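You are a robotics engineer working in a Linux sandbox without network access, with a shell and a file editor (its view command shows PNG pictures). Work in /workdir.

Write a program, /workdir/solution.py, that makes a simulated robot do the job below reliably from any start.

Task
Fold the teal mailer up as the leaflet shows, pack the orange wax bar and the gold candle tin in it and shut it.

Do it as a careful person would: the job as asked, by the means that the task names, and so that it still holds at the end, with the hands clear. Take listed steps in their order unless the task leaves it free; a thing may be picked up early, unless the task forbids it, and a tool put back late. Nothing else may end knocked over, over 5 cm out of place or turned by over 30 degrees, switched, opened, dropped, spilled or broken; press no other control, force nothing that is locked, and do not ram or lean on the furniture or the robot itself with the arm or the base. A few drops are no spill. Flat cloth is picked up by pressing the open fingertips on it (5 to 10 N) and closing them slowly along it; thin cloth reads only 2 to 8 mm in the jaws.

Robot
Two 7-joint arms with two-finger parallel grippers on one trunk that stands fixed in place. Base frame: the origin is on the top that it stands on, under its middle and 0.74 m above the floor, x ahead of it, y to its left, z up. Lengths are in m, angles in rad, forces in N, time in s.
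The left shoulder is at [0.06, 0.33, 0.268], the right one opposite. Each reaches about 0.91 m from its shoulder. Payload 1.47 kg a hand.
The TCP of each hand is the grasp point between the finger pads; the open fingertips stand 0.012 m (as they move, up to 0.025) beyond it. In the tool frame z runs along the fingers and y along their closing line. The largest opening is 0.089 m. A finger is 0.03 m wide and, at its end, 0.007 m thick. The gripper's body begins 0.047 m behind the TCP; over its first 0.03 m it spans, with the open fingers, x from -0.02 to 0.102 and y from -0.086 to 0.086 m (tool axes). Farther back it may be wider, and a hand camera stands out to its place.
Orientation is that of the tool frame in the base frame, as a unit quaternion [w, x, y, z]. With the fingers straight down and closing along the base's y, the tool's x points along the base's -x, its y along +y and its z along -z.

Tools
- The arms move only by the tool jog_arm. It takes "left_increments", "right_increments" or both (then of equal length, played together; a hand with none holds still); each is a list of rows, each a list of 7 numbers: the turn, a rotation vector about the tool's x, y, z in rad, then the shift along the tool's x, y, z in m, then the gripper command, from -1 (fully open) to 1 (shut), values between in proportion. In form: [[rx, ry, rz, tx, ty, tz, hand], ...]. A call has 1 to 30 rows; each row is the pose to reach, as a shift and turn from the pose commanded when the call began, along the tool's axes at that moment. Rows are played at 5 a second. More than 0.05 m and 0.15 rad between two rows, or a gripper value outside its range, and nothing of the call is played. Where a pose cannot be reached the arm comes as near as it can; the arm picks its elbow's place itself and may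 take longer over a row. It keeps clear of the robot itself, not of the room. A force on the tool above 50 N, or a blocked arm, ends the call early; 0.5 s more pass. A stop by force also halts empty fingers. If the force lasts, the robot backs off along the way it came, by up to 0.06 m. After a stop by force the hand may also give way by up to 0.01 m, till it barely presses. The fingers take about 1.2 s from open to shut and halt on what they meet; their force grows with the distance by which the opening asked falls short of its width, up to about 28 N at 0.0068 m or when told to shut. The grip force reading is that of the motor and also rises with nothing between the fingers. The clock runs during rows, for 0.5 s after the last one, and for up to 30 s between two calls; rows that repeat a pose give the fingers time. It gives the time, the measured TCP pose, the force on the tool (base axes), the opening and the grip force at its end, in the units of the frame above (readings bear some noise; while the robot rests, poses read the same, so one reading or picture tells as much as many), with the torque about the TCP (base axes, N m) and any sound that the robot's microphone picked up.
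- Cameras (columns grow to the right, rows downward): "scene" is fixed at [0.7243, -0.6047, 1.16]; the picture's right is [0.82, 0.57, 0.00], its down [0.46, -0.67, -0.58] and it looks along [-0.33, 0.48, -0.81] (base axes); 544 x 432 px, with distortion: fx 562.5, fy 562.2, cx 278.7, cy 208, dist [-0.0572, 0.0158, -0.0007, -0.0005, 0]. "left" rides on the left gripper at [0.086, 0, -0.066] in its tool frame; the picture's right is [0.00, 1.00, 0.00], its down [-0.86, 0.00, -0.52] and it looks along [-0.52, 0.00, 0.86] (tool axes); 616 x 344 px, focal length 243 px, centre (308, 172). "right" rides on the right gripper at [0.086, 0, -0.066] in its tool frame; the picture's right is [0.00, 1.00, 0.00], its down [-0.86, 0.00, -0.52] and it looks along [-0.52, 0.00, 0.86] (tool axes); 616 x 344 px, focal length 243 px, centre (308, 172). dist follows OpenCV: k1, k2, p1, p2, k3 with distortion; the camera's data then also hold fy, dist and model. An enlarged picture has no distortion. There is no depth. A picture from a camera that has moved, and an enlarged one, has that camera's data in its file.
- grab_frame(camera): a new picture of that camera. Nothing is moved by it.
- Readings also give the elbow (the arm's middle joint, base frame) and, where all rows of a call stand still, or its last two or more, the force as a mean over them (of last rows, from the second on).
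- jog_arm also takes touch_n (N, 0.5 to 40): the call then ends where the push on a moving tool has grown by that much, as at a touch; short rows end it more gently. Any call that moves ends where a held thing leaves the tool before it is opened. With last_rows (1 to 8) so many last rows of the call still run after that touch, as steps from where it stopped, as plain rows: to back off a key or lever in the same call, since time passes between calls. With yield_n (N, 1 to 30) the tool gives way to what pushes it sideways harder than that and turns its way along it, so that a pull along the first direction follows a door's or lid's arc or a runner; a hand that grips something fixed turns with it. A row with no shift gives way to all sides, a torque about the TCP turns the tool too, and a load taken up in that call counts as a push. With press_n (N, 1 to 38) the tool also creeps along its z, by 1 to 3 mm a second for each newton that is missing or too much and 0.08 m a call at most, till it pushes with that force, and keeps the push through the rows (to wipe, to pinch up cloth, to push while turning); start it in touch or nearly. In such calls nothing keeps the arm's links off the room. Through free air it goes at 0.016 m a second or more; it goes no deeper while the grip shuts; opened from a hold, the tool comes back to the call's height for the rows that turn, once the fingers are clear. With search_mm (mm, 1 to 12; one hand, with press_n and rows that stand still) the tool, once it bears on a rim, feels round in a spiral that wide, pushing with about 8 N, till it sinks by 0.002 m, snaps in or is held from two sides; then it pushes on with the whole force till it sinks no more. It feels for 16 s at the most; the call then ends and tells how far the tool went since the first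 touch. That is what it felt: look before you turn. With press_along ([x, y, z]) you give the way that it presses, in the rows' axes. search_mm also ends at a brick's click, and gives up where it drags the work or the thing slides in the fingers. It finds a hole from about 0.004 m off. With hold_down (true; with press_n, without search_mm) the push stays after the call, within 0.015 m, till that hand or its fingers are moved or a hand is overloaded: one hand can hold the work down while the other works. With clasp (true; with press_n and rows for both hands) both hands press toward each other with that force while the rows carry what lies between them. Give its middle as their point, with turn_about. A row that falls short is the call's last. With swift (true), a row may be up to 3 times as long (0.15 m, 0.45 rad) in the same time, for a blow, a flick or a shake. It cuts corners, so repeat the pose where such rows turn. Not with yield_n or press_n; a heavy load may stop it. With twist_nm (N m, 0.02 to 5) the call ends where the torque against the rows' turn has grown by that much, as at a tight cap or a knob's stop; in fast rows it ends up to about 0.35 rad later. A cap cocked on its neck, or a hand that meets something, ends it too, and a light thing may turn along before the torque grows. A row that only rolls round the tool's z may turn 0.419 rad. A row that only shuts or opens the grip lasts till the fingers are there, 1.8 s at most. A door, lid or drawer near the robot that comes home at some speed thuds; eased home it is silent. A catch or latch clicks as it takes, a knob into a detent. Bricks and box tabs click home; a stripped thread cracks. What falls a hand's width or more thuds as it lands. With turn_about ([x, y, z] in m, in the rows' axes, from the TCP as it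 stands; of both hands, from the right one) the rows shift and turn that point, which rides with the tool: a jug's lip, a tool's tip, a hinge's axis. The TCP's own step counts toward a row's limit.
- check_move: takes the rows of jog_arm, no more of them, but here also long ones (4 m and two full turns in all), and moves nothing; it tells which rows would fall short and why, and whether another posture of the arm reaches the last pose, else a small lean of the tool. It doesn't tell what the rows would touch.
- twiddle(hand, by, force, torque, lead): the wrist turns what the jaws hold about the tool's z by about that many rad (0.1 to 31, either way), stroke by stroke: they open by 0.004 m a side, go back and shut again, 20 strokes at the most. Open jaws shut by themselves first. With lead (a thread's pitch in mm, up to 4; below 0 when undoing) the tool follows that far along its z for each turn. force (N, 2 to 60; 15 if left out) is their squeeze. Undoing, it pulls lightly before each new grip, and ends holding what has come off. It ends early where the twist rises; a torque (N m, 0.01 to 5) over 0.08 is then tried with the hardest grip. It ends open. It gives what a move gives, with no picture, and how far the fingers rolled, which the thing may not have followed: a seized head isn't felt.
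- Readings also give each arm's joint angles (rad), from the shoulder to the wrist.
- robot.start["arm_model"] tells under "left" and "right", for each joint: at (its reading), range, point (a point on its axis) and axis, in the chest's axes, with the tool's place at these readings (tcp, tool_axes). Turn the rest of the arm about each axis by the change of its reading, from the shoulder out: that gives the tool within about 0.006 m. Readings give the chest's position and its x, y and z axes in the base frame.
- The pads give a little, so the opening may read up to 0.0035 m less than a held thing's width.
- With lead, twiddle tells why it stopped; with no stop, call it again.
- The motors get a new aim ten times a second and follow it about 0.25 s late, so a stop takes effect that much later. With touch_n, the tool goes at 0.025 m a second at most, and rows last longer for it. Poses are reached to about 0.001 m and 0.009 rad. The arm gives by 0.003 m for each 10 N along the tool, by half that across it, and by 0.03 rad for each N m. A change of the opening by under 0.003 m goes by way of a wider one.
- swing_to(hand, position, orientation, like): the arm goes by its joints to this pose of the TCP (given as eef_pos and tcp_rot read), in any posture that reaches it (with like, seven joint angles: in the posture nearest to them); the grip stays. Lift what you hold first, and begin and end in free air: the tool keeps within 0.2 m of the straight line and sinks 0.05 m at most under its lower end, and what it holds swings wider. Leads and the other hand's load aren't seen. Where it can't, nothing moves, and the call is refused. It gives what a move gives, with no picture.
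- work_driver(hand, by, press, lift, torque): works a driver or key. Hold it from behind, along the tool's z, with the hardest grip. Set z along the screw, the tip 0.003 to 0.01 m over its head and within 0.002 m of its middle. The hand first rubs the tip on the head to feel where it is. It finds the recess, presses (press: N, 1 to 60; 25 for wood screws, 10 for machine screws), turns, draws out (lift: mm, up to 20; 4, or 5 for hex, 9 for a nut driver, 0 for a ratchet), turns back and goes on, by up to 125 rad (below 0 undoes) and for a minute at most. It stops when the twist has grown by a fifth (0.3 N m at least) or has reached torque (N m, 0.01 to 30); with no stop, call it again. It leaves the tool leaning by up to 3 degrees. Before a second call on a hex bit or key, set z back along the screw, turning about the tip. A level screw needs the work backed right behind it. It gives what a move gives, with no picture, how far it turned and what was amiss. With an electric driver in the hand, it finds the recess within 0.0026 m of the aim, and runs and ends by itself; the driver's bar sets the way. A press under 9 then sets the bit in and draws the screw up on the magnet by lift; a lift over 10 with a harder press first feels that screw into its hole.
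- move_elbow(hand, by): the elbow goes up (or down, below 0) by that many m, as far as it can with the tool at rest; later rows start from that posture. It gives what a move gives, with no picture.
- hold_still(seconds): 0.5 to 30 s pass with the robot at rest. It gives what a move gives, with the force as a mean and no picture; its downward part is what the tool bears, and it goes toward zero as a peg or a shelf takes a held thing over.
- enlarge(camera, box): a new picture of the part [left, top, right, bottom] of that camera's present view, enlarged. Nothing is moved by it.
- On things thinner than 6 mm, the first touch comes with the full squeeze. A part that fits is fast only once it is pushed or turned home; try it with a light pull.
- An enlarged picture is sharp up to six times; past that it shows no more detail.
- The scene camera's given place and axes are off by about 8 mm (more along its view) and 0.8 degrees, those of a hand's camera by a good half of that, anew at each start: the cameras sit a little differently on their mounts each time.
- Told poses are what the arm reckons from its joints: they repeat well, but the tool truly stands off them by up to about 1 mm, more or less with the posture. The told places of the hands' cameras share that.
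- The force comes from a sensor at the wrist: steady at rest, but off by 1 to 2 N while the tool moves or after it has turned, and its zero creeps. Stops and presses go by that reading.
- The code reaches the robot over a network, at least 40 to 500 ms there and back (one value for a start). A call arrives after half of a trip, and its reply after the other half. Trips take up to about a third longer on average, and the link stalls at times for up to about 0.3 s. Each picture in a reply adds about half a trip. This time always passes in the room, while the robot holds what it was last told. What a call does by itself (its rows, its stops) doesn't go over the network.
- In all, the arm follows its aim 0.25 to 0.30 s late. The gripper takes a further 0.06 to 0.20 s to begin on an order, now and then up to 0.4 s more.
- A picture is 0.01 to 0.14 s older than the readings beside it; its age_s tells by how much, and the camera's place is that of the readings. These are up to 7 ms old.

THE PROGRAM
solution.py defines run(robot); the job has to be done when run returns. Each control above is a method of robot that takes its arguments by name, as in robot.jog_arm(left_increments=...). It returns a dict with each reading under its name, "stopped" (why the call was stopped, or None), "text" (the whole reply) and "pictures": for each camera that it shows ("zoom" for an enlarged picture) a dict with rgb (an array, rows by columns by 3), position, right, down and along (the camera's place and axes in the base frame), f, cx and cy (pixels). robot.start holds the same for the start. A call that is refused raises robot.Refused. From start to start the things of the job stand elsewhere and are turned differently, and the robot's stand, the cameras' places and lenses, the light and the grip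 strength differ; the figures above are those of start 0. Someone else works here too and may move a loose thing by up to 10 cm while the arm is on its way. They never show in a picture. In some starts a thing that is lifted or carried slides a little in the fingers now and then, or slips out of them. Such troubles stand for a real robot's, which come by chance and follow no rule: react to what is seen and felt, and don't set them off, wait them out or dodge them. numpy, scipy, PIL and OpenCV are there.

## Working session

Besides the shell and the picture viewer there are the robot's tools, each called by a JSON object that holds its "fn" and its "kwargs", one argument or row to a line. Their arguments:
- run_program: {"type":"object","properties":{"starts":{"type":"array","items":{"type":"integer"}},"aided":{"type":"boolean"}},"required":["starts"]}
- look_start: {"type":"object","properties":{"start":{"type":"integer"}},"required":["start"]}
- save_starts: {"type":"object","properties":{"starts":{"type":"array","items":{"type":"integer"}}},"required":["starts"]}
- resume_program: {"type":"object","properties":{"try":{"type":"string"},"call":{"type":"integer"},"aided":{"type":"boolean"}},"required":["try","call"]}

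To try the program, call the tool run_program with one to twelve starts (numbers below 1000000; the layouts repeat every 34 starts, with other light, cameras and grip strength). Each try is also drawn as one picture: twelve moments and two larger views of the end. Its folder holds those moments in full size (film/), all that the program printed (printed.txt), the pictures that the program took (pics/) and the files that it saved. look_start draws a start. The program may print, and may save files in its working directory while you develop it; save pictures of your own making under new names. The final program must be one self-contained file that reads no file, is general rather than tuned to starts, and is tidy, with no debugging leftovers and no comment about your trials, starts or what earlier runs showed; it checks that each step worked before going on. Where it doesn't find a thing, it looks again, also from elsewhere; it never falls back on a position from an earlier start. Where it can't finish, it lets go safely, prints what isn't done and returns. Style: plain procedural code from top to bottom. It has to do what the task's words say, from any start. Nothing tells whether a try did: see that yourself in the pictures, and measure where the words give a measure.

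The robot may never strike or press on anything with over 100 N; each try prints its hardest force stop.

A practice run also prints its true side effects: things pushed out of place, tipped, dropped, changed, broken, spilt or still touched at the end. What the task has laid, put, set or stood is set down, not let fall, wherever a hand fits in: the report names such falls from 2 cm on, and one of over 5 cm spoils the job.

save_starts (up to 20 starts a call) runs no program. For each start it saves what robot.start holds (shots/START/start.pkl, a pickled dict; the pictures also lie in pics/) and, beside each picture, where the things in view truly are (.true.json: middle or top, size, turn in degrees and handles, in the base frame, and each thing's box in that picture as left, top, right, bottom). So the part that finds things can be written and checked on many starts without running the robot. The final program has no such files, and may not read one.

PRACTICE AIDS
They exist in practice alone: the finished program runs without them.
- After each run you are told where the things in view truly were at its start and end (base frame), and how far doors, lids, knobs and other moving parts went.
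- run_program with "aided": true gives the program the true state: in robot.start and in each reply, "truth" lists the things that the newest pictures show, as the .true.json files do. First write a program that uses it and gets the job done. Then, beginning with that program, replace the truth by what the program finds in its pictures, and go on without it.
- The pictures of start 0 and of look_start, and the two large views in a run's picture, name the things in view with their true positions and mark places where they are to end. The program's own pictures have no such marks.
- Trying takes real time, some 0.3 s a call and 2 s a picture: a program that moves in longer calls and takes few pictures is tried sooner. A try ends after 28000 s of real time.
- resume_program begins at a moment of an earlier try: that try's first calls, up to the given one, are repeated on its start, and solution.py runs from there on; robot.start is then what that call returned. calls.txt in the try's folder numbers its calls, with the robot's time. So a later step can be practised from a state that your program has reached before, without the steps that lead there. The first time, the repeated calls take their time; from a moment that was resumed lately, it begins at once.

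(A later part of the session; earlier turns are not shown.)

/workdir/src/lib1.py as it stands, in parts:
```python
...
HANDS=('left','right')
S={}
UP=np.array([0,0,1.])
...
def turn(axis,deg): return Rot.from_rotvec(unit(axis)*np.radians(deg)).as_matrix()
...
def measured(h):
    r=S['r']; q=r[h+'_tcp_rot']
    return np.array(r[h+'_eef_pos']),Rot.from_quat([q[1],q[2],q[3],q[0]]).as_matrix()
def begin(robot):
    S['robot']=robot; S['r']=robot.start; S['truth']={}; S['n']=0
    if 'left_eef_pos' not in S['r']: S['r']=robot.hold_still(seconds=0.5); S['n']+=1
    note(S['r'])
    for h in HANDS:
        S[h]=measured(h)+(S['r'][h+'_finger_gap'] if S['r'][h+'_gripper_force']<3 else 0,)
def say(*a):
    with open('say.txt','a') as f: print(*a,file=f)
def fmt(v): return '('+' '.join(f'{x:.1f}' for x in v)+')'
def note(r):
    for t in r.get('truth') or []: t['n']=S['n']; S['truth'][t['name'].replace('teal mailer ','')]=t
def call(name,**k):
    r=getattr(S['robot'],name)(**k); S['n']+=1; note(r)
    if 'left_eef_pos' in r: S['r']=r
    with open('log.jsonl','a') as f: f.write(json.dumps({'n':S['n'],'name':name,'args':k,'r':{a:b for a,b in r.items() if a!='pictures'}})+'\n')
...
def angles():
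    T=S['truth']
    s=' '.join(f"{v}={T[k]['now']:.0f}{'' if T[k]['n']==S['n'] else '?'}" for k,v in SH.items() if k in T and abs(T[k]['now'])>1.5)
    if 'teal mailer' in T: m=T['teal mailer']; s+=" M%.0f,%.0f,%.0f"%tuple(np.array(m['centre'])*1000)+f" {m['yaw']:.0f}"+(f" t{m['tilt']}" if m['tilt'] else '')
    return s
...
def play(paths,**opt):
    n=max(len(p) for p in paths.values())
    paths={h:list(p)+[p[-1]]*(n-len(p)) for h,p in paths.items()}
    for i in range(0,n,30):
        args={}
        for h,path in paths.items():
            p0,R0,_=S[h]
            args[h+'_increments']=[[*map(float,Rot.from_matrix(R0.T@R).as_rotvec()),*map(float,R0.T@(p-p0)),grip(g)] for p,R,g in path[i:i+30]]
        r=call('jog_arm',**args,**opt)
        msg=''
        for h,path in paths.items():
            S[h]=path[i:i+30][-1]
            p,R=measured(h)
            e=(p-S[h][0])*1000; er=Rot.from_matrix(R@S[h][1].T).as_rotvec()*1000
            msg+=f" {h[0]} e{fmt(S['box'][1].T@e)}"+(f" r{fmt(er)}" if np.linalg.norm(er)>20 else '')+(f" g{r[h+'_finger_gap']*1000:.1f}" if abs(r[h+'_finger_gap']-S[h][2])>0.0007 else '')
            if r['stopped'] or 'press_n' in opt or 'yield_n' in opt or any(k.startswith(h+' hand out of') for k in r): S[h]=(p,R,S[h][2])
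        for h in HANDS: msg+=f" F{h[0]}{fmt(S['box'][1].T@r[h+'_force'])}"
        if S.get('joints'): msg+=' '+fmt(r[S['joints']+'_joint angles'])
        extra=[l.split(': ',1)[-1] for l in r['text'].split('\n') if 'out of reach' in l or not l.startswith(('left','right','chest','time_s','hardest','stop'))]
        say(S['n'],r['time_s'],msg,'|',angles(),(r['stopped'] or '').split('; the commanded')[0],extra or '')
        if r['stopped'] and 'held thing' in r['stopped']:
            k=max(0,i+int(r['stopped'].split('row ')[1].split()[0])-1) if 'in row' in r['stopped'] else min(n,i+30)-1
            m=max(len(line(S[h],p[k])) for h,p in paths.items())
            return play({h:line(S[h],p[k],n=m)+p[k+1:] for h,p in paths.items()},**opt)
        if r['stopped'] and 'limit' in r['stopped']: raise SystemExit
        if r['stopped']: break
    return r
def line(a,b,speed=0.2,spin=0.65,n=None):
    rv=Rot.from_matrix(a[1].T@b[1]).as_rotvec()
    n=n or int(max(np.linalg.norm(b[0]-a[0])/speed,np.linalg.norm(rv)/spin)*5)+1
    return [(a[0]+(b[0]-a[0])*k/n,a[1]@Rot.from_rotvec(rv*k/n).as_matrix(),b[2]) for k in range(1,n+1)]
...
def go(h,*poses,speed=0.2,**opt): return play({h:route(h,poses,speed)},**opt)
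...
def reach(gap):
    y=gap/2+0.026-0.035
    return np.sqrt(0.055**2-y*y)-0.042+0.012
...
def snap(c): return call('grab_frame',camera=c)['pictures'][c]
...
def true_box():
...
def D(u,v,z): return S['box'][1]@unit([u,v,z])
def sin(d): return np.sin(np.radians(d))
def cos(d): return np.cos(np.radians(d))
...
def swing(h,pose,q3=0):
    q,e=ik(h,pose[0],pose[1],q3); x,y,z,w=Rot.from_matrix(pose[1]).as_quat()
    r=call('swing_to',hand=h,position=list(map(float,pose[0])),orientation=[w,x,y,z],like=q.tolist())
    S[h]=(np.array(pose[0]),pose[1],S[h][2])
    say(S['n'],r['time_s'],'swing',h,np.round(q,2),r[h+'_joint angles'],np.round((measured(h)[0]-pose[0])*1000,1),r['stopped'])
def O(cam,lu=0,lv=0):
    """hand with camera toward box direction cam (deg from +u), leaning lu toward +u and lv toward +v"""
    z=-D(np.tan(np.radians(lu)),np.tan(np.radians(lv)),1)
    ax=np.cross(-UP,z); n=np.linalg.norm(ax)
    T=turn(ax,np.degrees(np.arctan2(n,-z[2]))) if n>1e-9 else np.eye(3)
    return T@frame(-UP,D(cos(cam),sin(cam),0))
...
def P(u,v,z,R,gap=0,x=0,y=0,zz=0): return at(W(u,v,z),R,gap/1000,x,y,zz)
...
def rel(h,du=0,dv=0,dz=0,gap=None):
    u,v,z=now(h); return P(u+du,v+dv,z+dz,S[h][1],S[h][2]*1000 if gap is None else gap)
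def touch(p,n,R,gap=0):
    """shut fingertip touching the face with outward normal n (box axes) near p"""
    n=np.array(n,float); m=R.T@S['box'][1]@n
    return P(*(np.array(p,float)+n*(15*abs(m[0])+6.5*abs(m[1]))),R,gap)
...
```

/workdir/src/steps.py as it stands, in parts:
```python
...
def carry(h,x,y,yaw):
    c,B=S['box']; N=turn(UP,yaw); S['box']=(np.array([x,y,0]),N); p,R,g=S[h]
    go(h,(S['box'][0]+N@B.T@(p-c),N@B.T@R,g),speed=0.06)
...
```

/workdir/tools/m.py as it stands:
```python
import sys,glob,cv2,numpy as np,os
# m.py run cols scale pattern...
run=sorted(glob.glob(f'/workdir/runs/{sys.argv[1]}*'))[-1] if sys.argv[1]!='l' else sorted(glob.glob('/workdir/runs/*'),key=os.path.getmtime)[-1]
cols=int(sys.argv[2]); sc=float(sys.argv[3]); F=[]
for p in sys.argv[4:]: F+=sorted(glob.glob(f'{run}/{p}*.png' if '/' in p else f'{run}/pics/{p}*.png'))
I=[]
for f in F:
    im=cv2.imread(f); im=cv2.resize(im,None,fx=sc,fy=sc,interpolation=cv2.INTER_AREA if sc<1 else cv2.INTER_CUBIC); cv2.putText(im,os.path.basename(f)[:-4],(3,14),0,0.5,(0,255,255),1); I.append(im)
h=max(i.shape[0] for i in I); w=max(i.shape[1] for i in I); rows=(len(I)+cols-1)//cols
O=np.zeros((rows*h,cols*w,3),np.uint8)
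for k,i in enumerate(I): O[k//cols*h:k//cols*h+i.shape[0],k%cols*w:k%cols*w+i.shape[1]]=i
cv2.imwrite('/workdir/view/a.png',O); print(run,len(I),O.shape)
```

```bash
cd /workdir && tools/s 260
```

```text
/workdir/runs/030_start5
01:59:13
1 97.3  l e(2.7 2.8 -9.5) r e(0.1 1.2 -0.7) Fl(0.1 0.4 -0.9) Fr(-0.1 0.2 -0.1) (1.1 -0.8 -0.1 2.5 -0.1 1.4 -2.1) | F=86 B=88 rfe=-13 lbe=-14 rbe=-14 lid=4 M343,-131,2 92  
2 104.0  r e(0.2 0.5 -0.3) Fl(-0.2 0.7 -1.1) Fr(3.8 -1.2 -0.9) (0.2 -0.2 0.2 2.3 0.1 1.1 0.7) | F=86 B=88 lfe=-13 rfe=-13 lbe=-14? rbe=-14 lid=4 M343,-131,2 92  
3 106.5  r e(-0.1 0.3 -0.4) Fl(0.0 0.5 -0.9) Fr(2.8 -0.9 -0.4) (0.1 -0.2 0.2 2.5 0.4 0.8 1.5) | F=86 B=88 lfe=-13 rfe=-13 lbe=-14? rbe=-14? lid=4 M343,-131,2 92  
4 108.0  r e(0.3 -0.1 -0.2) Fl(-0.2 0.5 -0.8) Fr(2.2 -0.5 -0.4) (0.1 0.0 0.2 2.6 0.6 0.5 1.4) | F=86 B=88 lfe=-13 rfe=-13 lbe=-14 rbe=-14? lid=4 M343,-131,2 92  
5 109.9  r e(0.0 -1.0 -0.2) g2.9 Fl(-0.1 0.5 -0.6) Fr(2.4 -0.5 -0.3) (0.1 0.0 0.2 2.6 0.6 0.5 1.4) | F=90 B=87 lfe=-13 rfe=-13 lbe=-14 rbe=-14? lid=4 M344,-132,2 92  
6 111.2  r e(0.1 -0.5 -0.2) g2.9 Fl(-0.3 0.8 -0.8) Fr(2.7 -0.6 -0.8) (0.1 -0.1 0.2 2.7 0.6 0.5 1.3) | F=90 B=86 lfe=-13 rfe=-13 lbe=-14 rbe=-14? lid=4 M325,-150,2 90  
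7 112.1  r e(-0.2 -0.4 2.7) g2.9 Fl(-0.5 0.7 -0.8) Fr(2.6 2.2 7.4) (0.1 -0.1 0.2 2.7 0.6 0.5 1.3) | F=90 B=86 lfe=-13 rfe=-13 lbe=-14 rbe=-14? lid=4 M325,-150,2 90  
8 114.0  l e(3.7 2.8 -10.8) Fl(-0.4 1.0 -0.7) Fr(2.6 1.7 7.9) (0.1 0.5 0.6 2.0 -0.0 0.7 2.2) | F=90 B=86 lfe=-13 rfe=-13 lbe=-14 rbe=-14? lid=4 M326,-150,2 90  
9 118.6  l e(3.4 3.5 -10.5) Fl(0.4 2.1 -1.1) Fr(1.1 -0.7 6.3) (0.0 0.5 0.8 2.1 -0.1 0.6 1.6) | F=90 B=86 lfe=-13 rfe=153 lbe=-14 rbe=-14 lid=4? M327,-150,2 90  
10 123.2 wait F=90 B=86 lfe=-13 rfe=152 lbe=-14 rbe=-14 lid=4? M328,-149,2 90
11 125.9  l e(3.3 2.9 -10.4) Fl(0.4 1.0 -0.9) Fr(1.6 0.1 6.0) (-0.0 0.2 0.8 2.2 0.2 0.8 2.1) | F=90 B=86 lfe=-13 rfe=88 lbe=-14 rbe=-14 lid=4? M327,-149,2 90  
12 128.2  l e(3.9 3.2 -9.6) Fl(0.1 1.0 -1.5) Fr(3.9 -0.4 4.7) (0.1 0.0 1.1 2.7 2.1 0.3 0.6) | F=90 B=86 lfe=-13 rfe=88 lbe=-14 rbe=-14 lid=4? M327,-149,2 90  
13 134.6  l e(3.4 2.7 -10.5) Fl(0.9 0.2 -0.5) Fr(1.1 -0.0 5.4) (0.3 0.5 0.6 2.0 0.1 1.0 0.9) | F=90 B=78 lfe=-13 rfe=88 lbe=-14? rbe=142 lid=4 M326,-150,2 91  
14 139.2 wait F=90 B=73 lfe=-13 rfe=88 lbe=-14? rbe=139 lid=4 M326,-150,2 90
15 142.8  l e(3.1 3.6 -9.2) Fl(-0.2 1.0 -1.1) Fr(3.0 -1.1 4.0) (-0.0 0.1 0.7 2.4 0.7 0.8 1.0) | F=90 B=73 lfe=-13 rfe=88 lbe=-14 rbe=80 lid=4? M327,-149,2 90  
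16 144.9  l e(2.8 1.6 -10.0) Fl(0.1 0.9 -0.8) Fr(3.0 -0.6 3.8) (-0.0 -0.1 0.8 2.4 0.3 0.7 2.1) | F=90 B=73 lfe=-13 rfe=88 lbe=-14 rbe=80 lid=4? M327,-149,2 90  
```

```bash
cd /workdir && ls runs/030_start5/pics && python tools/m.py l 2 1.0 '*left' '*zoom'
```

```text
081_left.json
081_left.png
082_scene.json
082_scene.png
083_zoom.json
083_zoom.png
/workdir/runs/030_start5 2 (435, 1232, 3)
```

View /workdir/view/a.png

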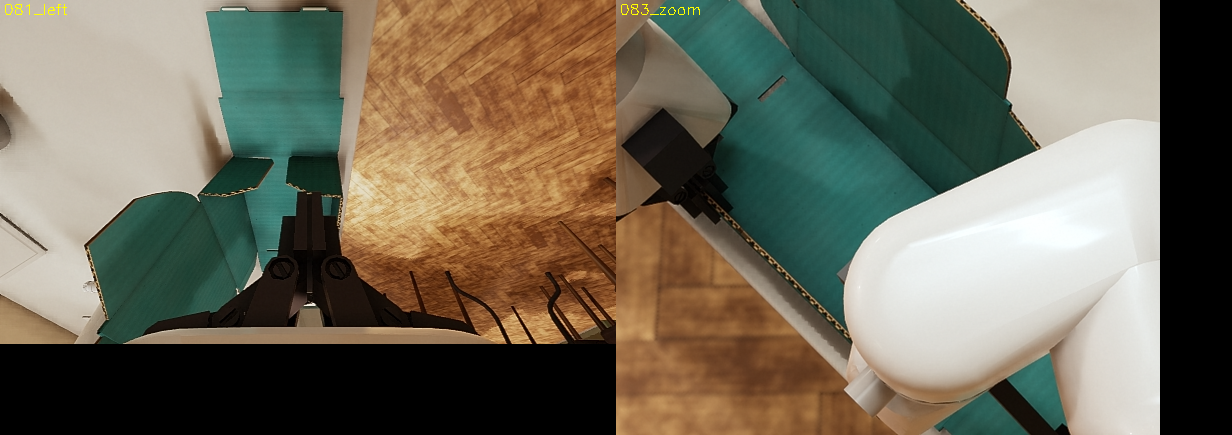

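```bash
cd /workdir && python - <<'E'
s=open('src/lib1.py').read()
s=s.replace("""        S[h]=measured(h)+(S['r'][h+'_finger_gap'] if S['r'][h+'_gripper_force']<3 else 0,)
""","""        S[h]=measured(h)+(S['r'][h+'_finger_gap'] if S['r'][h+'_gripper_force']<3 else 0,)
    if RESUME:
        S['n']+=RESUME['n']
        for h in HANDS: S[h]=(np.array(RESUME[h][0]),np.array(RESUME[h][1]),RESUME[h][2])
        S['box']=tuple(np.array(x) for x in RESUME['box'])
def keep():
    with open('state.jsonl','a') as f: f.write(json.dumps({'n':S['n'],**{k:[np.array(x).tolist() for x in S[k]] for k in HANDS+('box',)}})+'\\n')
""")
s=s.replace("""        if r['stopped'] and 'held thing' in""","""        keep()
        if r['stopped'] and 'held thing' in""")
s=s.replace("""    S[h]=(np.array(pose[0]),pose[1],S[h][2])
""","""    S[h]=(np.array(pose[0]),pose[1],S[h][2]); keep()
""")
s=s.replace("""if k in T and abs(T[k]['now'])>1.5)""","""if k in T and abs(T[k]['now'])>1.5 and (not S.get('show') or v in S['show'].split()))""")
open('src/lib1.py','w').write(s)
E
cat > tools/b <<'E'
#!/bin/bash
# b eN [run call]
cd /workdir
python - "$@" > /tmp/resume.py <<'P'
import sys,json,glob
R=None
if len(sys.argv)>2:
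    L=[json.loads(l) for l in open(glob.glob(f'runs/{sys.argv[2]}*/state.jsonl')[0])]
    R=[d for d in L if d['n']<=int(sys.argv[3])][-1]; R['n']=int(sys.argv[3])
print('RESUME=',R)
P
cat /tmp/resume.py src/lib1.py src/steps.py src/$1.py > solution.py; python -m py_compile solution.py
E
cat >> src/steps.py <<'E'
def side_wall(h,s):
    def R(lu,lv): return O(-90,s*lu,lv)
    def lift(a): return P(s*(98+103*cos(a)+8*sin(a)),-54.5,1.5+103*sin(a)-1.5*cos(a),R(0,-45),0,-15,0,-16)
    def inner(u,v,z,lu,lv,gap):
        Q=R(lu,lv); return P(s*u,v,z,Q,gap,0,-gap/2*np.sign(Q[:,1]@D(s,0,0)))
    go(h,P(s*201,-110,60,R(0,-45)),P(s*201,-85,-18,R(0,-45),0,-15),lift(-5))
    for a in (30,60,85): go(h,*[lift(b) for b in range(a-20,a+1,10)],speed=0.1)
    snap(h)
    for k,w in enumerate([(103,-40,104,15,-35,0),(88,-15,98,25,-20,0),(88,-10,98,30,-12,70),(72,-5,86,30,-12,60),(55,-5,72,25,-12,52),(48,-5,50,10,-12,53),(58,-5,30,0,-12,42),(75,-5,18,0,-12,25),(95,-5,18,0,-12,0)]):
        a=S[h]; b=inner(*w); n=6
        play({h:[(p,Q,a[2]+(b[2]-a[2])*(i+1)/n) for i,(p,Q,g) in enumerate(line(a,b,n=n))]})
        if k in (2,4,6,8): snap(h)
    go(h,inner(83,-5,18,0,-12,24),inner(83,-5,18,0,-12,24),inner(83,-5,100,0,-12,24)); snap(h)
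E
cat > src/e16.py <<'E'
def run(robot):
    begin(robot); S['n']+=55; true_box()
    for h,e in (('left',(2.8,1.6,-10)),('right',(-0.2,-0.4,2.0))): S[h]=(S[h][0]-S['box'][1]@np.array(e)/1000,)+S[h][1:]
    S['box']=(np.array([0.326,-0.15,0]),turn(UP,90))
    go('right',rel('right',dz=3)); carry('right',0.368,-0.15,90)
    S['joints']='left'; S['show']='F B rfe rbe ro rt ri'
    go('left',P(180,-110,120,O(-90,0,-20)))
    side_wall('left',1)
E
tools/b e16; python tools/dry.py 030 16; grep -n '' runs/030_start5/calls.txt | tail -5
```

```text
1 r (0.1 -0.1 0.2 2.7 0.6 0.5 1.3) J6min 0.46 step 0.01 
2 r (0.1 0.0 0.2 2.6 0.5 0.5 1.4) J6min 0.47 step 0.03 
3 l (-0.0 0.6 0.7 1.6 -0.2 1.3 0.7) J6min 0.74 step 0.14 
4 l (0.0 1.1 0.6 1.4 -0.1 1.5 0.6) J6min 1.32 step 0.17 
5 l (0.0 1.0 0.7 1.4 -0.1 1.5 0.7) J6min 1.46 step 0.03 
6 l (0.1 1.0 0.7 1.3 -0.1 1.6 0.7) J6min 1.55 step 0.05 
7 l (0.2 1.0 0.7 1.2 -0.1 1.7 0.8) J6min 1.63 step 0.07 
8 l (-0.1 0.7 0.8 1.7 0.0 1.3 0.7) J6min 1.26 step 0.10 
9 l (-0.3 0.5 1.0 2.1 0.2 0.7 0.5) J6min 0.73 step 0.09 
10 l (-0.5 0.4 1.2 2.4 0.3 0.4 0.3) J6min 0.43 step 0.05 
11 l (-0.4 0.5 1.1 2.4 0.3 0.4 0.4) J6min 0.39 step 0.02 
12 l (-0.2 0.5 0.9 2.3 0.2 0.4 0.5) J6min 0.39 step 0.04 
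13 l (0.2 0.5 0.7 2.1 -0.0 0.7 0.8) J6min 0.45 step 0.06 
14 l (0.3 0.6 0.6 1.9 -0.2 0.9 1.0) J6min 0.69 step 0.03 
15 l (0.3 0.6 0.6 2.0 -0.2 0.8 1.0) J6min 0.83 step 0.01 
16 l (0.3 0.6 0.6 2.0 -0.2 0.8 0.9) J6min 0.82 step 0.00 
17 l (0.2 0.4 0.6 1.9 -0.1 1.0 0.9) J6min 0.82 step 0.06 
54:54 142.8 s jog_arm
55:55 144.9 s jog_arm
56:56 145.0 s grab_frame
57:57 145.3 s grab_frame
58:58 145.6 s enlarge
```

```bash
cd /workdir && sed -i "s/(('left',(2.8,1.6,-10)),('right',(-0.2,-0.4,2.0)))/(('right',(-0.2,-0.4,2.0)),)/" src/e16.py && tools/b e16
```

```text
(no output)
```

{"fn": "resume_program", "kwargs": {
  "try": "030_start5",
  "call": 55,
  "aided": true
}}

```text
start 5: the program ran to its end; ended at 186 s after 25 calls; force stops 0; side effects: post box front is still touched; post box right inner is still touched; picture: runs/031_start5/film.png
truly, at the start (base frame, m): teal mailer middle [0.247, -0.039, 0.002], turned 86.0 degrees; orange wax bar middle [0.118, 0.197, 0.009], turned -126.0 degrees; teal mailer inside top [0.243, -0.039, 0.003], turned 86.0 degrees; gold candle tin middle [0.239, 0.288, 0.01], turned 115.0 degrees; teal mailer front wall middle [0.335, -0.045, 0.002], turned to 0.0 degrees (shut 90.0, open 0.0); teal mailer left front ear middle [0.326, -0.165, 0.002], turned to -0.0 degrees (shut 90.0, open 0.0); teal mailer right front ear middle [0.342, 0.075, 0.002], turned to -0.0 degrees (shut 90.0, open 0.0); teal mailer left outer wall middle [0.239, -0.169, 0.002], turned to 0.0 degrees (shut 90.0, open 0.0); teal mailer left wall top middle [0.236, -0.204, 0.002], turned to 0.0 degrees (shut 90.0, open 0.0); teal mailer right outer wall middle [0.256, 0.09, 0.002], turned to -0.0 degrees (shut 90.0, open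 0.0); teal mailer left inner wall middle [0.234, -0.238, 0.002], turned to 0.0 degrees (shut 90.0, open 0.0); teal mailer right wall top middle [0.258, 0.125, 0.002], turned to 0.0 degrees (shut 90.0, open 0.0); teal mailer back wall middle [0.159, -0.034, 0.002], turned to -0.0 degrees (shut 90.0, open 0.0); teal mailer right inner wall middle [0.26, 0.159, 0.002], turned to 0.0 degrees (shut 90.0, open 0.0); teal mailer left back ear middle [0.153, -0.153, 0.002], turned to 0.0 degrees (shut 90.0, open 0.0); teal mailer right back ear middle [0.169, 0.086, 0.002], turned to 0.0 degrees (shut 90.0, open 0.0)
truly, at the end (base frame, m): teal mailer middle [0.367, -0.15, 0.002], turned 90.0 degrees; orange wax bar middle [0.118, 0.197, 0.009], turned -126.0 degrees; teal mailer inside top [0.363, -0.15, 0.003], turned 90.0 degrees; gold candle tin middle [0.239, 0.288, 0.01], turned 115.0 degrees; teal mailer right inner wall middle [0.366, -0.059, 0.082], turned to 32.2 degrees (shut 90.0, open 0.0); teal mailer right wall top middle [0.366, -0.031, 0.064], turned to 47.9 degrees (shut 90.0, open 0.0); teal mailer front wall middle [0.423, -0.15, 0.033], turned to 89.9 degrees (shut 90.0, open 0.0); teal mailer left front ear middle [0.429, -0.269, 0.032], turned to -13.2 degrees (shut 90.0, open 0.0); teal mailer right outer wall middle [0.366, -0.04, 0.031], turned to 69.6 degrees (shut 90.0, open 0.0); teal mailer right front ear middle [0.398, -0.054, 0.032], turned to 88.1 degrees (shut 90.0, open 0.0); teal mailer right back ear middle [0.326, -0.052, 0.037], turned to 82.6 degrees (shut 90.0, open 0.0); teal mailer right lid wing middle [0.282, -0.04, 0.117], turned to 1.2 degrees (shut 90.0, open 0.0); teal mailer left outer wall middle [0.367, -0.28, 0.002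], turned to 0.2 degrees (shut 90.0, open 0.0); teal mailer left wall top middle [0.367, -0.315, 0.002], turned to 0.0 degrees (shut 90.0, open 0.0); teal mailer lid middle [0.282, -0.15, 0.116], turned to 3.7 degrees (shut 90.0, open 0.0); teal mailer back wall middle [0.302, -0.15, 0.032], turned to 74.7 degrees (shut 90.0, open 0.0)
truly, parts that move: teal mailer front wall turns from 90 (shut) to 0 (open) degrees: 0 at the start, 0 to 90.3 on the way, 89.9 at the end; teal mailer left front ear turns from 90 (shut) to 0 (open) degrees: -0 at the start, -13.2 to -0 on the way, -13.2 at the end; teal mailer right front ear turns from 90 (shut) to 0 (open) degrees: -0 at the start, -13.3 to 153 on the way, 88.1 at the end; teal mailer left outer wall turns from 90 (shut) to 0 (open) degrees: 0 at the start, 0 to 0.7 on the way, 0.2 at the end; teal mailer left wall top turns from 90 (shut) to 0 (open) degrees: 0 at the start, 0 to 0 on the way, 0 at the end; teal mailer right outer wall turns from 90 (shut) to 0 (open) degrees: -0 at the start, -0.1 to 90.5 on the way, 69.6 at the end; teal mailer left inner wall turns from 90 (shut) to 0 (open) degrees: 0 at the start, 0 to 0 on the way, 0 at the end; teal mailer right wall top turns from 90 (shut) to 0 (open) degrees: 0 at the start, 0 to 67.1 on the way, 47.9 at the end
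```

```bash
cd /workdir && tools/s 260; python tools/m.py l 3 0.8 '*left'
```

```text
/workdir/runs/031_start5
02:05:56
56 145.8  r e(-0.4 1.3 -0.5) g2.9 Fl(-0.1 0.8 -0.8) Fr(2.4 -0.4 -0.5) | F=90 B=73 rfe=88 lbe=-14 rbe=80 lid=4 M325,-149,2 90  
57 147.3  r e(-1.5 0.8 -0.8) g2.9 Fl(-0.3 0.8 -0.8) Fr(2.9 -0.7 -0.6) | F=90 B=73 rfe=88 lbe=-14 rbe=80 lid=4 M367,-150,2 90  
58 150.6  l e(-0.4 0.1 0.4) Fl(-0.2 0.9 -1.0) Fr(2.4 -0.4 -0.2) (-0.0 0.6 0.7 1.6 -0.2 1.3 0.7) | F=90 B=73 rfe=88 rbe=80 M367,-150,2 90  
59 153.1  l e(-0.8 -0.6 0.2) Fl(-0.5 1.3 -0.5) Fr(2.3 -0.8 -0.5) (0.0 1.1 0.6 1.4 -0.2 1.5 0.6) | F=90 B=73 rfe=88 rbe=80 M367,-150,2 90  
60 154.6  l e(-0.4 -0.1 -0.0) Fl(0.2 0.3 -1.9) Fr(2.0 0.0 0.5) (0.0 1.0 0.7 1.4 -0.1 1.6 0.7) | F=90 B=73 rfe=88 rbe=80 ro=24 rt=4 ri=3 M366,-150,3 91 t1  
61 156.1  l e(-0.3 -0.1 0.0) Fl(0.7 0.1 -1.0) Fr(1.8 -0.3 0.3) (0.1 1.0 0.7 1.3 -0.1 1.7 0.7) | F=90 B=73 rfe=88 rbe=80 ro=55 rt=4 ri=3 M366,-151,2 91  
62 157.4  l e(-0.2 -0.1 -0.0) Fl(0.8 0.9 -0.7) Fr(1.0 -0.4 -0.1) (0.2 1.0 0.7 1.2 -0.1 1.7 0.8) | F=90 B=73 rfe=89 rbe=87 ro=82 rt=4 ri=3 M367,-151,2 90  
64 159.6  l e(-0.2 -1.7 0.1) Fl(0.6 -2.7 -3.3) Fr(2.7 3.6 5.1) (-0.1 0.7 0.9 1.6 0.0 1.3 0.7) | F=88 B=73 rfe=90 rbe=89 ro=90 rt=3 ri=2 M364,-150,3 92 t1  
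65 161.6  l e(3.7 -8.2 2.6) r(-2.9 -13.0 19.9) Fl(6.0 -9.4 2.1) Fr(2.0 10.4 9.5) (-0.3 0.5 1.0 2.1 0.2 0.7 0.6) | F=88 B=73 rfe=90 rbe=91 ro=90 rt=9 ri=4 M354,-159,2 99 t1  
66 163.5  l e(0.2 0.2 0.9) Fl(2.1 0.5 0.0) Fr(0.2 -0.6 -0.1) (-0.5 0.4 1.2 2.4 0.3 0.5 0.4) | F=89 B=73 rfe=91 rbe=91 ro=90 rt=12 ri=8 M366,-151,2 91  
68 165.7  l e(-0.1 -1.4 2.0) g62.5 Fl(1.6 0.0 2.3) Fr(0.8 0.0 -0.8) (-0.4 0.5 1.1 2.4 0.3 0.4 0.4) | F=90 B=73 rfe=91 rbe=92 ro=90 rt=28 ri=12 M366,-151,2 91  
69 167.6  l e(-0.3 0.2 1.2) g54.3 Fl(0.9 0.8 1.9) Fr(0.8 0.0 -0.7) (-0.2 0.5 1.0 2.3 0.2 0.5 0.5) | F=90 B=74 rfe=90 rbe=96 ro=90 rt=54 ri=12 M366,-151,2 91  
71 169.8  l e(0.5 0.5 4.1) g56.3 Fl(5.4 3.6 8.8) Fr(-1.0 -0.5 -0.7) (0.1 0.5 0.7 2.1 -0.1 0.7 0.9) | F=90 B=74 rfe=90 rbe=100 ro=90 rt=65 ri=20 M367,-152,2 90  
72 171.7  l e(1.8 -1.0 5.6) g46.9 Fl(10.2 3.7 13.0) Fr(-2.9 -1.3 -0.8) (0.3 0.6 0.6 1.9 -0.2 0.9 1.0) | F=90 B=74 rfe=91 rbe=101 ro=90 rt=67 ri=24 M368,-152,2 90  
74 173.8  l e(-3.0 -0.4 5.4) g46.4 Fl(0.7 1.1 7.4) Fr(-0.7 -1.5 -0.2) (0.3 0.6 0.6 1.9 -0.2 0.9 1.0) | F=90 B=74 rfe=90 rbe=96 ro=89 rt=61 ri=44 M368,-151,2 90  
75 175.8  l e(-5.2 -0.2 5.4) g45.5 Fl(-4.7 0.3 6.8) Fr(4.5 -1.4 -0.2) (0.3 0.5 0.6 2.0 -0.2 0.9 1.0) | F=90 B=74 rfe=89 rbe=88 ro=86 rt=61 ri=49 M367,-149,2 90  
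77 182.8  l e(-1.8 -0.9 -57.2) g32.3 Fl(0.3 0.2 10.3) Fr(0.6 -1.8 -0.3) (0.3 0.5 0.6 2.0 -0.2 0.9 0.9) | F=90 B=74 rfe=89 rbe=88 ro=86 rt=63 ri=39 M368,-151,2 90 stopped in row 5 (left hand): the held thing left the tool 
78 183.9  l e(1.0 -0.7 -30.0) g32.3 Fl(0.6 0.2 4.9) Fr(1.7 -1.0 -0.6) (0.2 0.4 0.6 2.0 -0.1 1.0 0.9) | F=90 B=75 rfe=88 rbe=81 ro=66 rt=67 ri=38 M367,-150,2 90 stopped in row 2 (left hand): the held thing left the tool 
79 185.3  l e(0.9 1.7 -7.6) g24.9 Fl(0.4 0.2 -0.3) Fr(2.4 -0.6 -0.6) (0.2 0.4 0.7 1.9 -0.1 1.0 0.9) | F=90 B=75 rfe=88 rbe=81 ro=66 rt=47 ri=32 M367,-150,2 90  
/workdir/runs/031_start5 6 (550, 1479, 3)
```

View /workdir/view/a.png

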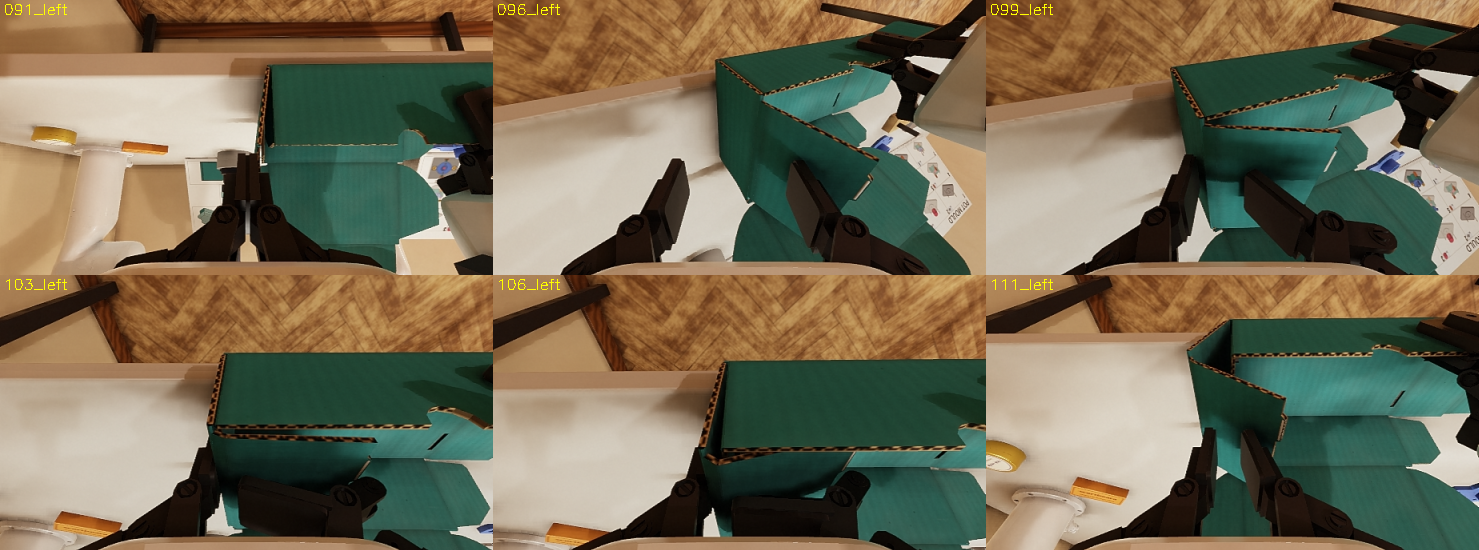

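```bash
cd /workdir && python - <<'E'
s=open('src/steps.py').read()
s=s[:s.index('def side_wall')]+'''def upright(h,s):
    R=O(90-90*s,s*15,0)
    go(h,P(s*200,0,150,R),P(s*200,115,150,R),P(s*135,115,135,R))
    go(h,P(s*135,52,135,R),speed=0.1)
    go(h,P(s*135,80,135,R),P(s*200,80,150,R),P(s*200,-60,150,R))
def side_wall(h,s):
    def lift(a): return P(s*(98+105*cos(a)+8*sin(a)),-54.5,1.5+105*sin(a)-1.5*cos(a),O(-90,0,-45),0,-15,0,-16)
    def tip(b): return P(s*(95+44*cos(b)+11*sin(b)),-54.5,64.5+44*sin(b)-8*cos(b),O(-90,0,-45),0,np.interp(b,[90,120],[-15,1]),0,np.interp(b,[90,120],[-16,0]))
    def roll(b):
        k=np.interp(b,[150,190],[0,1]); r=np.interp(b,[150,230],[44,50])
        R=O(-90+s*90*k,-s*np.interp(b,[200,250],[0,8]),-45+40*k)
        return touch((s*(95+r*cos(b)+5*sin(b)),-45+30*k,64.5+r*sin(b)-5*cos(b)),(s*sin(b),0,-cos(b)),R)
    go(h,P(s*201,-110,60,O(-90,0,-45)),P(s*201,-85,-18,O(-90,0,-45),0,-15),lift(-5))
    for a in (30,60,85): go(h,*[lift(b) for b in range(a-20,a+1,10)],speed=0.1)
    go(h,*[tip(b) for b in range(100,141,10)],speed=0.1); snap(h)
    for a in (170,190,210,230,250): go(h,*[roll(b) for b in range(a-15,a+1,5)],speed=0.1)
    snap(h)
    for a in (260,265,270,275): go(h,roll(a),speed=0.05)
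    snap(h)
    go(h,rel(h,du=-s*20)); go(h,rel(h,dz=100)); snap(h)
'''
open('src/steps.py','w').write(s)
E
cat > src/e16.py <<'E'
def run(robot):
    begin(robot)
    S['joints']='left'; S['show']='F B rfe rbe ro rt ri lid rw'
    upright('left',1)
    side_wall('left',1)
E
tools/b e16 031 58; python tools/dry.py 031 58 | head -5
```

```text
1 l (0.0 -0.5 1.0 2.6 0.8 0.8 1.9) J6min 0.81 step 0.14 
2 l (-0.2 -0.3 1.0 2.5 0.7 0.7 1.9) J6min 0.75 step 0.05 
3 l (-0.4 -0.1 0.9 2.3 0.4 0.8 1.8) J6min 0.75 step 0.14 
4 l (-0.1 1.1 0.8 1.4 -0.3 1.5 0.7) J6min 0.78 step 0.16 
5 l (-0.1 1.0 0.8 1.4 -0.2 1.6 0.7) J6min 1.50 step 0.03 
```

{"fn": "resume_program", "kwargs": {
  "try": "031_start5",
  "call": 58,
  "aided": true
}}

```text
start 5: the program ran to its end; ended at 187 s after 23 calls; force stops 0; side effects: post box front is still touched; picture: runs/032_start5/film.png
truly, at the start (base frame, m): teal mailer middle [0.247, -0.039, 0.002], turned 86.0 degrees; orange wax bar middle [0.118, 0.197, 0.009], turned -126.0 degrees; teal mailer inside top [0.243, -0.039, 0.003], turned 86.0 degrees; gold candle tin middle [0.239, 0.288, 0.01], turned 115.0 degrees; teal mailer front wall middle [0.335, -0.045, 0.002], turned to 0.0 degrees (shut 90.0, open 0.0); teal mailer left front ear middle [0.326, -0.165, 0.002], turned to -0.0 degrees (shut 90.0, open 0.0); teal mailer right front ear middle [0.342, 0.075, 0.002], turned to -0.0 degrees (shut 90.0, open 0.0); teal mailer left outer wall middle [0.239, -0.169, 0.002], turned to 0.0 degrees (shut 90.0, open 0.0); teal mailer left wall top middle [0.236, -0.204, 0.002], turned to 0.0 degrees (shut 90.0, open 0.0); teal mailer right outer wall middle [0.256, 0.09, 0.002], turned to -0.0 degrees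 (shut 90.0, open 0.0); teal mailer left inner wall middle [0.234, -0.238, 0.002], turned to 0.0 degrees (shut 90.0, open 0.0); teal mailer right wall top middle [0.258, 0.125, 0.002], turned to 0.0 degrees (shut 90.0, open 0.0); teal mailer back wall middle [0.159, -0.034, 0.002], turned to -0.0 degrees (shut 90.0, open 0.0); teal mailer right inner wall middle [0.26, 0.159, 0.002], turned to 0.0 degrees (shut 90.0, open 0.0); teal mailer left back ear middle [0.153, -0.153, 0.002], turned to 0.0 degrees (shut 90.0, open 0.0); teal mailer right back ear middle [0.169, 0.086, 0.002], turned to 0.0 degrees (shut 90.0, open 0.0)
truly, at the end (base frame, m): teal mailer middle [0.367, -0.15, 0.002], turned 90.0 degrees; orange wax bar middle [0.118, 0.197, 0.009], turned -126.0 degrees; teal mailer inside top [0.363, -0.15, 0.003], turned 90.0 degrees; gold candle tin middle [0.239, 0.288, 0.01], turned 115.0 degrees; teal mailer front wall middle [0.424, -0.15, 0.033], turned to 89.8 degrees (shut 90.0, open 0.0); teal mailer left front ear middle [0.43, -0.269, 0.032], turned to -13.2 degrees (shut 90.0, open 0.0); teal mailer right inner wall middle [0.367, -0.038, 0.076], turned to 36.6 degrees (shut 90.0, open 0.0); teal mailer right lid wing middle [0.305, -0.04, 0.12], turned to 1.3 degrees (shut 90.0, open 0.0); teal mailer lid middle [0.304, -0.15, 0.119], turned to 4.4 degrees (shut 90.0, open 0.0); teal mailer left outer wall middle [0.367, -0.28, 0.002], turned to 0.5 degrees (shut 90.0, open 0.0); teal mailer right front ear middle [0.399, -0.054, 0.032], turned to 87.9 degrees (shut 90.0, open 0.0); teal mailer right wall top middle [0.367, -0.013, 0.054], turned to 55.4 degrees (shut 90.0, open 0.0); teal mailer tuck flap middle [0.304, -0.15, 0.202], turned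 to 0.9 degrees (shut 90.0, open 0.0); teal mailer right back ear middle [0.333, -0.052, 0.034], turned to 82.6 degrees (shut 90.0, open 0.0); teal mailer right outer wall middle [0.367, -0.031, 0.026], turned to 50.8 degrees (shut 90.0, open 0.0); teal mailer back wall middle [0.308, -0.15, 0.033], turned to 85.1 degrees (shut 90.0, open 0.0)
truly, parts that move: teal mailer front wall turns from 90 (shut) to 0 (open) degrees: 0 at the start, 0 to 90.4 on the way, 89.8 at the end; teal mailer left front ear turns from 90 (shut) to 0 (open) degrees: -0 at the start, -13.2 to -0 on the way, -13.2 at the end; teal mailer right front ear turns from 90 (shut) to 0 (open) degrees: -0 at the start, -0 to 90 on the way, 87.9 at the end; teal mailer left outer wall turns from 90 (shut) to 0 (open) degrees: 0 at the start, 0 to 0.6 on the way, 0.5 at the end; teal mailer left wall top turns from 90 (shut) to 0 (open) degrees: 0 at the start, 0 to 0 on the way, 0 at the end; teal mailer right outer wall turns from 90 (shut) to 0 (open) degrees: -0 at the start, -0 to 90.4 on the way, 50.8 at the end; teal mailer left inner wall turns from 90 (shut) to 0 (open) degrees: 0 at the start, 0 to 0 on the way, 0 at the end; teal mailer right wall top turns from 90 (shut) to 0 (open) degrees: 0 at the start, 0 to 95.1 on the way, 55.4 at the end
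```

```bash
cd /workdir && tools/s 260; python tools/m.py l 2 0.9 '*left'
```

```text
/workdir/runs/032_start5
02:09:42
59 154.9  l e(-0.9 0.8 -0.2) Fl(-0.1 0.8 -1.0) Fr(2.8 -0.7 -0.4) (0.0 -0.5 1.0 2.6 0.8 0.8 2.0) | F=90 B=73 rfe=88 rbe=80 lid=4 M367,-150,2 90  
60 156.4  l e(-0.6 0.3 0.2) Fl(0.4 1.4 -0.7) Fr(2.0 -1.3 -0.8) (-0.2 -0.3 1.0 2.5 0.7 0.8 1.9) | F=90 B=92 rfe=88 rbe=80 lid=6 rw=4 M367,-150,2 90  
61 159.3  l e(-0.9 0.9 0.5) Fl(-0.2 0.8 -1.0) Fr(2.7 -0.5 -0.5) (-0.3 -0.1 0.9 2.3 0.4 0.8 1.8) | F=90 B=88 rfe=88 rbe=80 lid=5 M367,-150,2 90  
62 164.4  l e(-1.0 0.0 0.2) Fl(-0.4 1.0 -1.1) Fr(2.6 -1.0 -0.7) (-0.0 1.1 0.7 1.4 -0.2 1.5 0.7) | F=90 B=88 rfe=88 rbe=80 lid=5 M367,-150,2 90  
63 165.9  l e(-0.7 0.1 -0.1) Fl(0.8 0.3 -1.9) Fr(2.0 0.7 0.5) (-0.1 1.0 0.8 1.4 -0.2 1.6 0.7) | F=90 B=87 rfe=88 rbe=80 ro=23 rt=5 ri=3 lid=5 M366,-150,3 91 t1  
64 167.2  l e(-0.4 0.0 0.6) Fl(0.4 0.3 -1.5) Fr(1.8 0.0 0.3) (0.0 1.0 0.8 1.3 -0.2 1.7 0.8) | F=90 B=84 rfe=88 rbe=83 ro=55 rt=5 ri=3 lid=5 M366,-151,2 91  
65 168.6  l e(-0.4 -0.2 0.1) Fl(0.9 1.0 -0.7) Fr(1.0 -0.4 -0.4) (0.1 1.1 0.8 1.2 -0.1 1.7 0.8) | F=90 B=84 rfe=89 rbe=88 ro=82 rt=5 ri=3 lid=5? M367,-151,2 90  
66 170.5  l e(0.1 -0.4 1.1) Fl(1.8 -0.4 -0.2) Fr(0.7 1.1 0.1) (0.3 1.2 0.8 0.9 -0.1 1.8 0.9) | F=90 B=84 rfe=90 rbe=90 ro=90 rt=28 ri=13 lid=5? M366,-151,2 90  
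68 173.1  l e(-0.4 -0.4 1.2) Fl(-0.2 0.1 1.1) Fr(2.4 0.0 -0.6) (0.3 0.8 0.7 1.5 -0.1 1.3 1.7) | F=90 B=83 rfe=90 rbe=90 ro=90 rt=64 ri=11 lid=5 M367,-150,2 90  
69 175.4  l e(-1.0 -0.4 1.0) Fl(-0.7 -0.1 1.3) Fr(2.9 0.1 -0.4) (0.5 0.5 0.5 1.9 -0.2 0.9 2.6) | F=90 B=83 rfe=90 rbe=90 ro=90 rt=83 ri=10 lid=4 M366,-150,2 90  
70 176.9  l e(-1.4 0.2 1.6) Fl(-0.0 0.3 2.7) Fr(2.3 -0.4 -0.8) (0.5 0.5 0.5 1.8 -0.2 0.9 2.6) | F=90 B=84 rfe=90 rbe=90 ro=90 rt=90 ri=23 lid=4 M367,-150,2 90  
71 178.4  l e(-1.4 0.4 1.3) Fl(-1.0 0.5 1.3) Fr(3.4 -0.3 -0.6) (0.5 0.6 0.4 1.8 -0.3 1.0 2.7) | F=90 B=84 rfe=90 rbe=90 ro=90 rt=92 ri=42 lid=4 M367,-150,2 90  
72 179.9  l e(-0.9 -0.2 0.5) Fl(-1.6 -0.0 0.2) Fr(4.2 -0.5 -0.9) (0.6 0.6 0.4 1.8 -0.3 1.0 2.7) | F=90 B=85 rfe=90 rbe=90 ro=90 rt=94 ri=62 lid=4 M367,-149,2 90  
74 181.1  l e(-3.0 -0.0 2.8) Fl(-4.7 0.2 1.5) Fr(6.3 0.1 -1.0) (0.6 0.6 0.4 1.8 -0.3 1.0 2.7) | F=90 B=85 rfe=90 rbe=89 ro=89 rt=95 ri=67 lid=4 M367,-148,2 90  
75 182.0  l e(-6.0 -0.2 5.1) Fl(-6.7 0.8 4.7) Fr(7.2 0.0 -0.7) (0.6 0.6 0.4 1.8 -0.3 0.9 2.7) | F=90 B=85 rfe=90 rbe=89 ro=89 rt=95 ri=67 lid=4 M367,-148,2 90  
76 182.9  l e(-8.5 -0.2 6.8) r(-17.8 -10.0 -4.2) Fl(-9.8 0.5 6.4) Fr(9.8 -0.3 -0.5) (0.5 0.6 0.4 1.8 -0.3 0.9 2.7) | F=90 B=85 rfe=90 rbe=89 ro=89 rt=95 ri=67 lid=4 M367,-146,2 90  
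77 183.8  l e(-10.8 -0.2 8.4) r(-22.1 -11.2 -6.9) Fl(-14.0 -0.0 7.5) Fr(13.2 0.1 -0.6) (0.5 0.6 0.4 1.8 -0.3 0.9 2.7) | F=90 B=85 rfe=89 rbe=89 ro=89 rt=95 ri=67 lid=4 M367,-144,2 90  
79 185.0  l e(-0.7 0.2 0.5) Fl(-1.0 1.0 0.1) Fr(3.9 -1.0 -0.4) (0.6 0.6 0.4 1.8 -0.3 1.0 2.7) | F=90 B=85 rfe=90 rbe=89 ro=89 rt=95 ri=66 lid=4 M368,-150,2 90  
80 186.3  l e(0.4 0.3 -0.2) Fl(-0.0 0.9 -1.0) Fr(2.3 -1.0 -0.4) (0.6 0.5 0.4 1.7 -0.2 1.2 2.6) | F=90 B=85 rfe=88 rbe=83 ro=51 rt=55 ri=37 lid=4 M367,-150,2 90  
/workdir/runs/032_start5 4 (620, 1108, 3)
```

View /workdir/view/a.png

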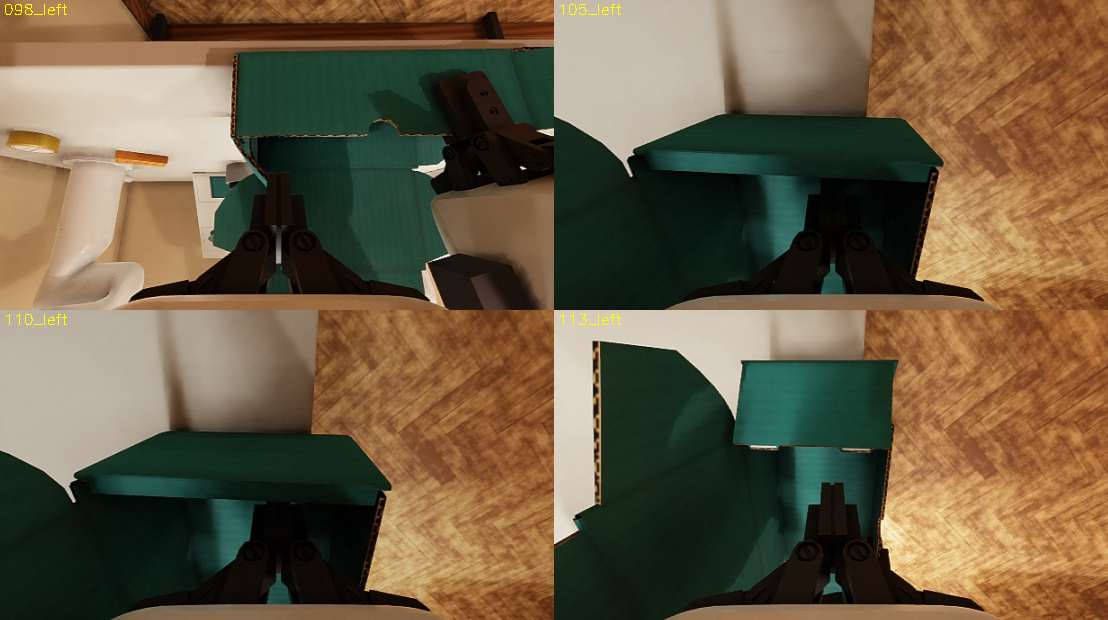

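```bash
cd /workdir && python - <<'E'
import json,sys; sys.path.insert(0,'src')
RESUME=None
exec(open('src/lib1.py').read())
L={d['n']:d['r'] for d in map(json.loads,open('runs/032_start5/log.jsonl'))}
B=turn(UP,90)
f0=np.array(L[80]['left_force']); t0=np.array(L[80]['left_torque'])
for n in (70,71,72,74,75,76,77,79):
    r=L[n]; S['r']=r; p,R=measured('left'); T={t['name']:t for t in r['truth']}; c=np.array(T['teal mailer']['centre'])*[1,1,0]
    F=B.T@(r['left_force']-f0); M=B.T@(r['left_torque']-t0)
    tcp=B.T@(p-c)*1000; pt=tcp+np.cross(F,M)/(F@F)*1000
    print(n,'F',fmt(F),'M',M,'corner',fmt(B.T@(p+R@[0.015,0,reach(0)]-c)*1000),'line pt',fmt(pt), fmt(B.T@(T['teal mailer right inner wall']['pivot']-c)*1000),fmt(B.T@(T['teal mailer right inner wall']['centre']-c)*1000))
E
```

```text
70 F (0.0 -0.6 3.7) M [0.03 0.01 0.02] corner (60.1 -15.9 53.1) line pt (41.1 -10.0 78.2) (91.0 1.0 65.0) (63.0 1.0 53.0)
71 F (-1.0 -0.4 2.3) M [0.01 0.06 0.02] corner (64.1 -15.7 39.0) line pt (24.6 -11.0 53.2) (92.0 1.0 64.0) (70.0 1.0 43.0)
72 F (-1.6 -0.9 1.2) M [0.06 0.04 0.01] corner (73.4 -16.3 26.4) line pt (43.4 -0.0 46.2) (91.0 0.0 64.0) (79.0 0.0 36.0)
74 F (-4.7 -0.7 2.5) M [0.03 0.08 0.02] corner (76.8 -16.1 23.4) line pt (51.4 -12.2 33.1) (92.0 0.0 64.0) (82.0 0.0 35.0)
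75 F (-6.7 -0.1 5.7) M [0.03 0.11 0.02] corner (77.5 -16.4 23.3) line pt (51.5 -14.4 35.9) (93.0 0.0 64.0) (82.0 0.0 35.0)
76 F (-9.8 -0.4 7.4) M [0.03 0.12 0.03] corner (77.0 -16.6 23.0) line pt (53.2 -14.9 37.5) (92.0 0.0 64.0) (82.0 0.0 35.0)
77 F (-14.0 -0.9 8.5) M [0.03 0.12 0.01] corner (77.0 -16.7 23.0) line pt (55.5 -16.8 39.2) (92.0 0.0 64.0) (82.0 0.0 35.0)
79 F (-1.0 0.1 1.1) M [0.04 0.   0.02] corner (73.6 -15.0 15.5) line pt (56.3 11.9 35.6) (93.0 0.0 64.0) (82.0 0.0 35.0)
```

```bash
cd /workdir && cat > src/e17.py <<'E'
def run(robot):
    begin(robot)
    S['show']='F B rfe rbe ro rt ri lid rw'; h='left'
    go(h,rel(h,du=-2,dz=-5))
    for i in range(9):
        r=go(h,rel(h,du=4,dz=1),speed=0.03)
        if np.linalg.norm(r['left_force'])>24: break
    snap(h); snap('right')
    go(h,rel(h,du=-35)); go(h,rel(h,dz=100)); snap(h)
E
tools/b e17 032 79
```

```text
(no output)
```

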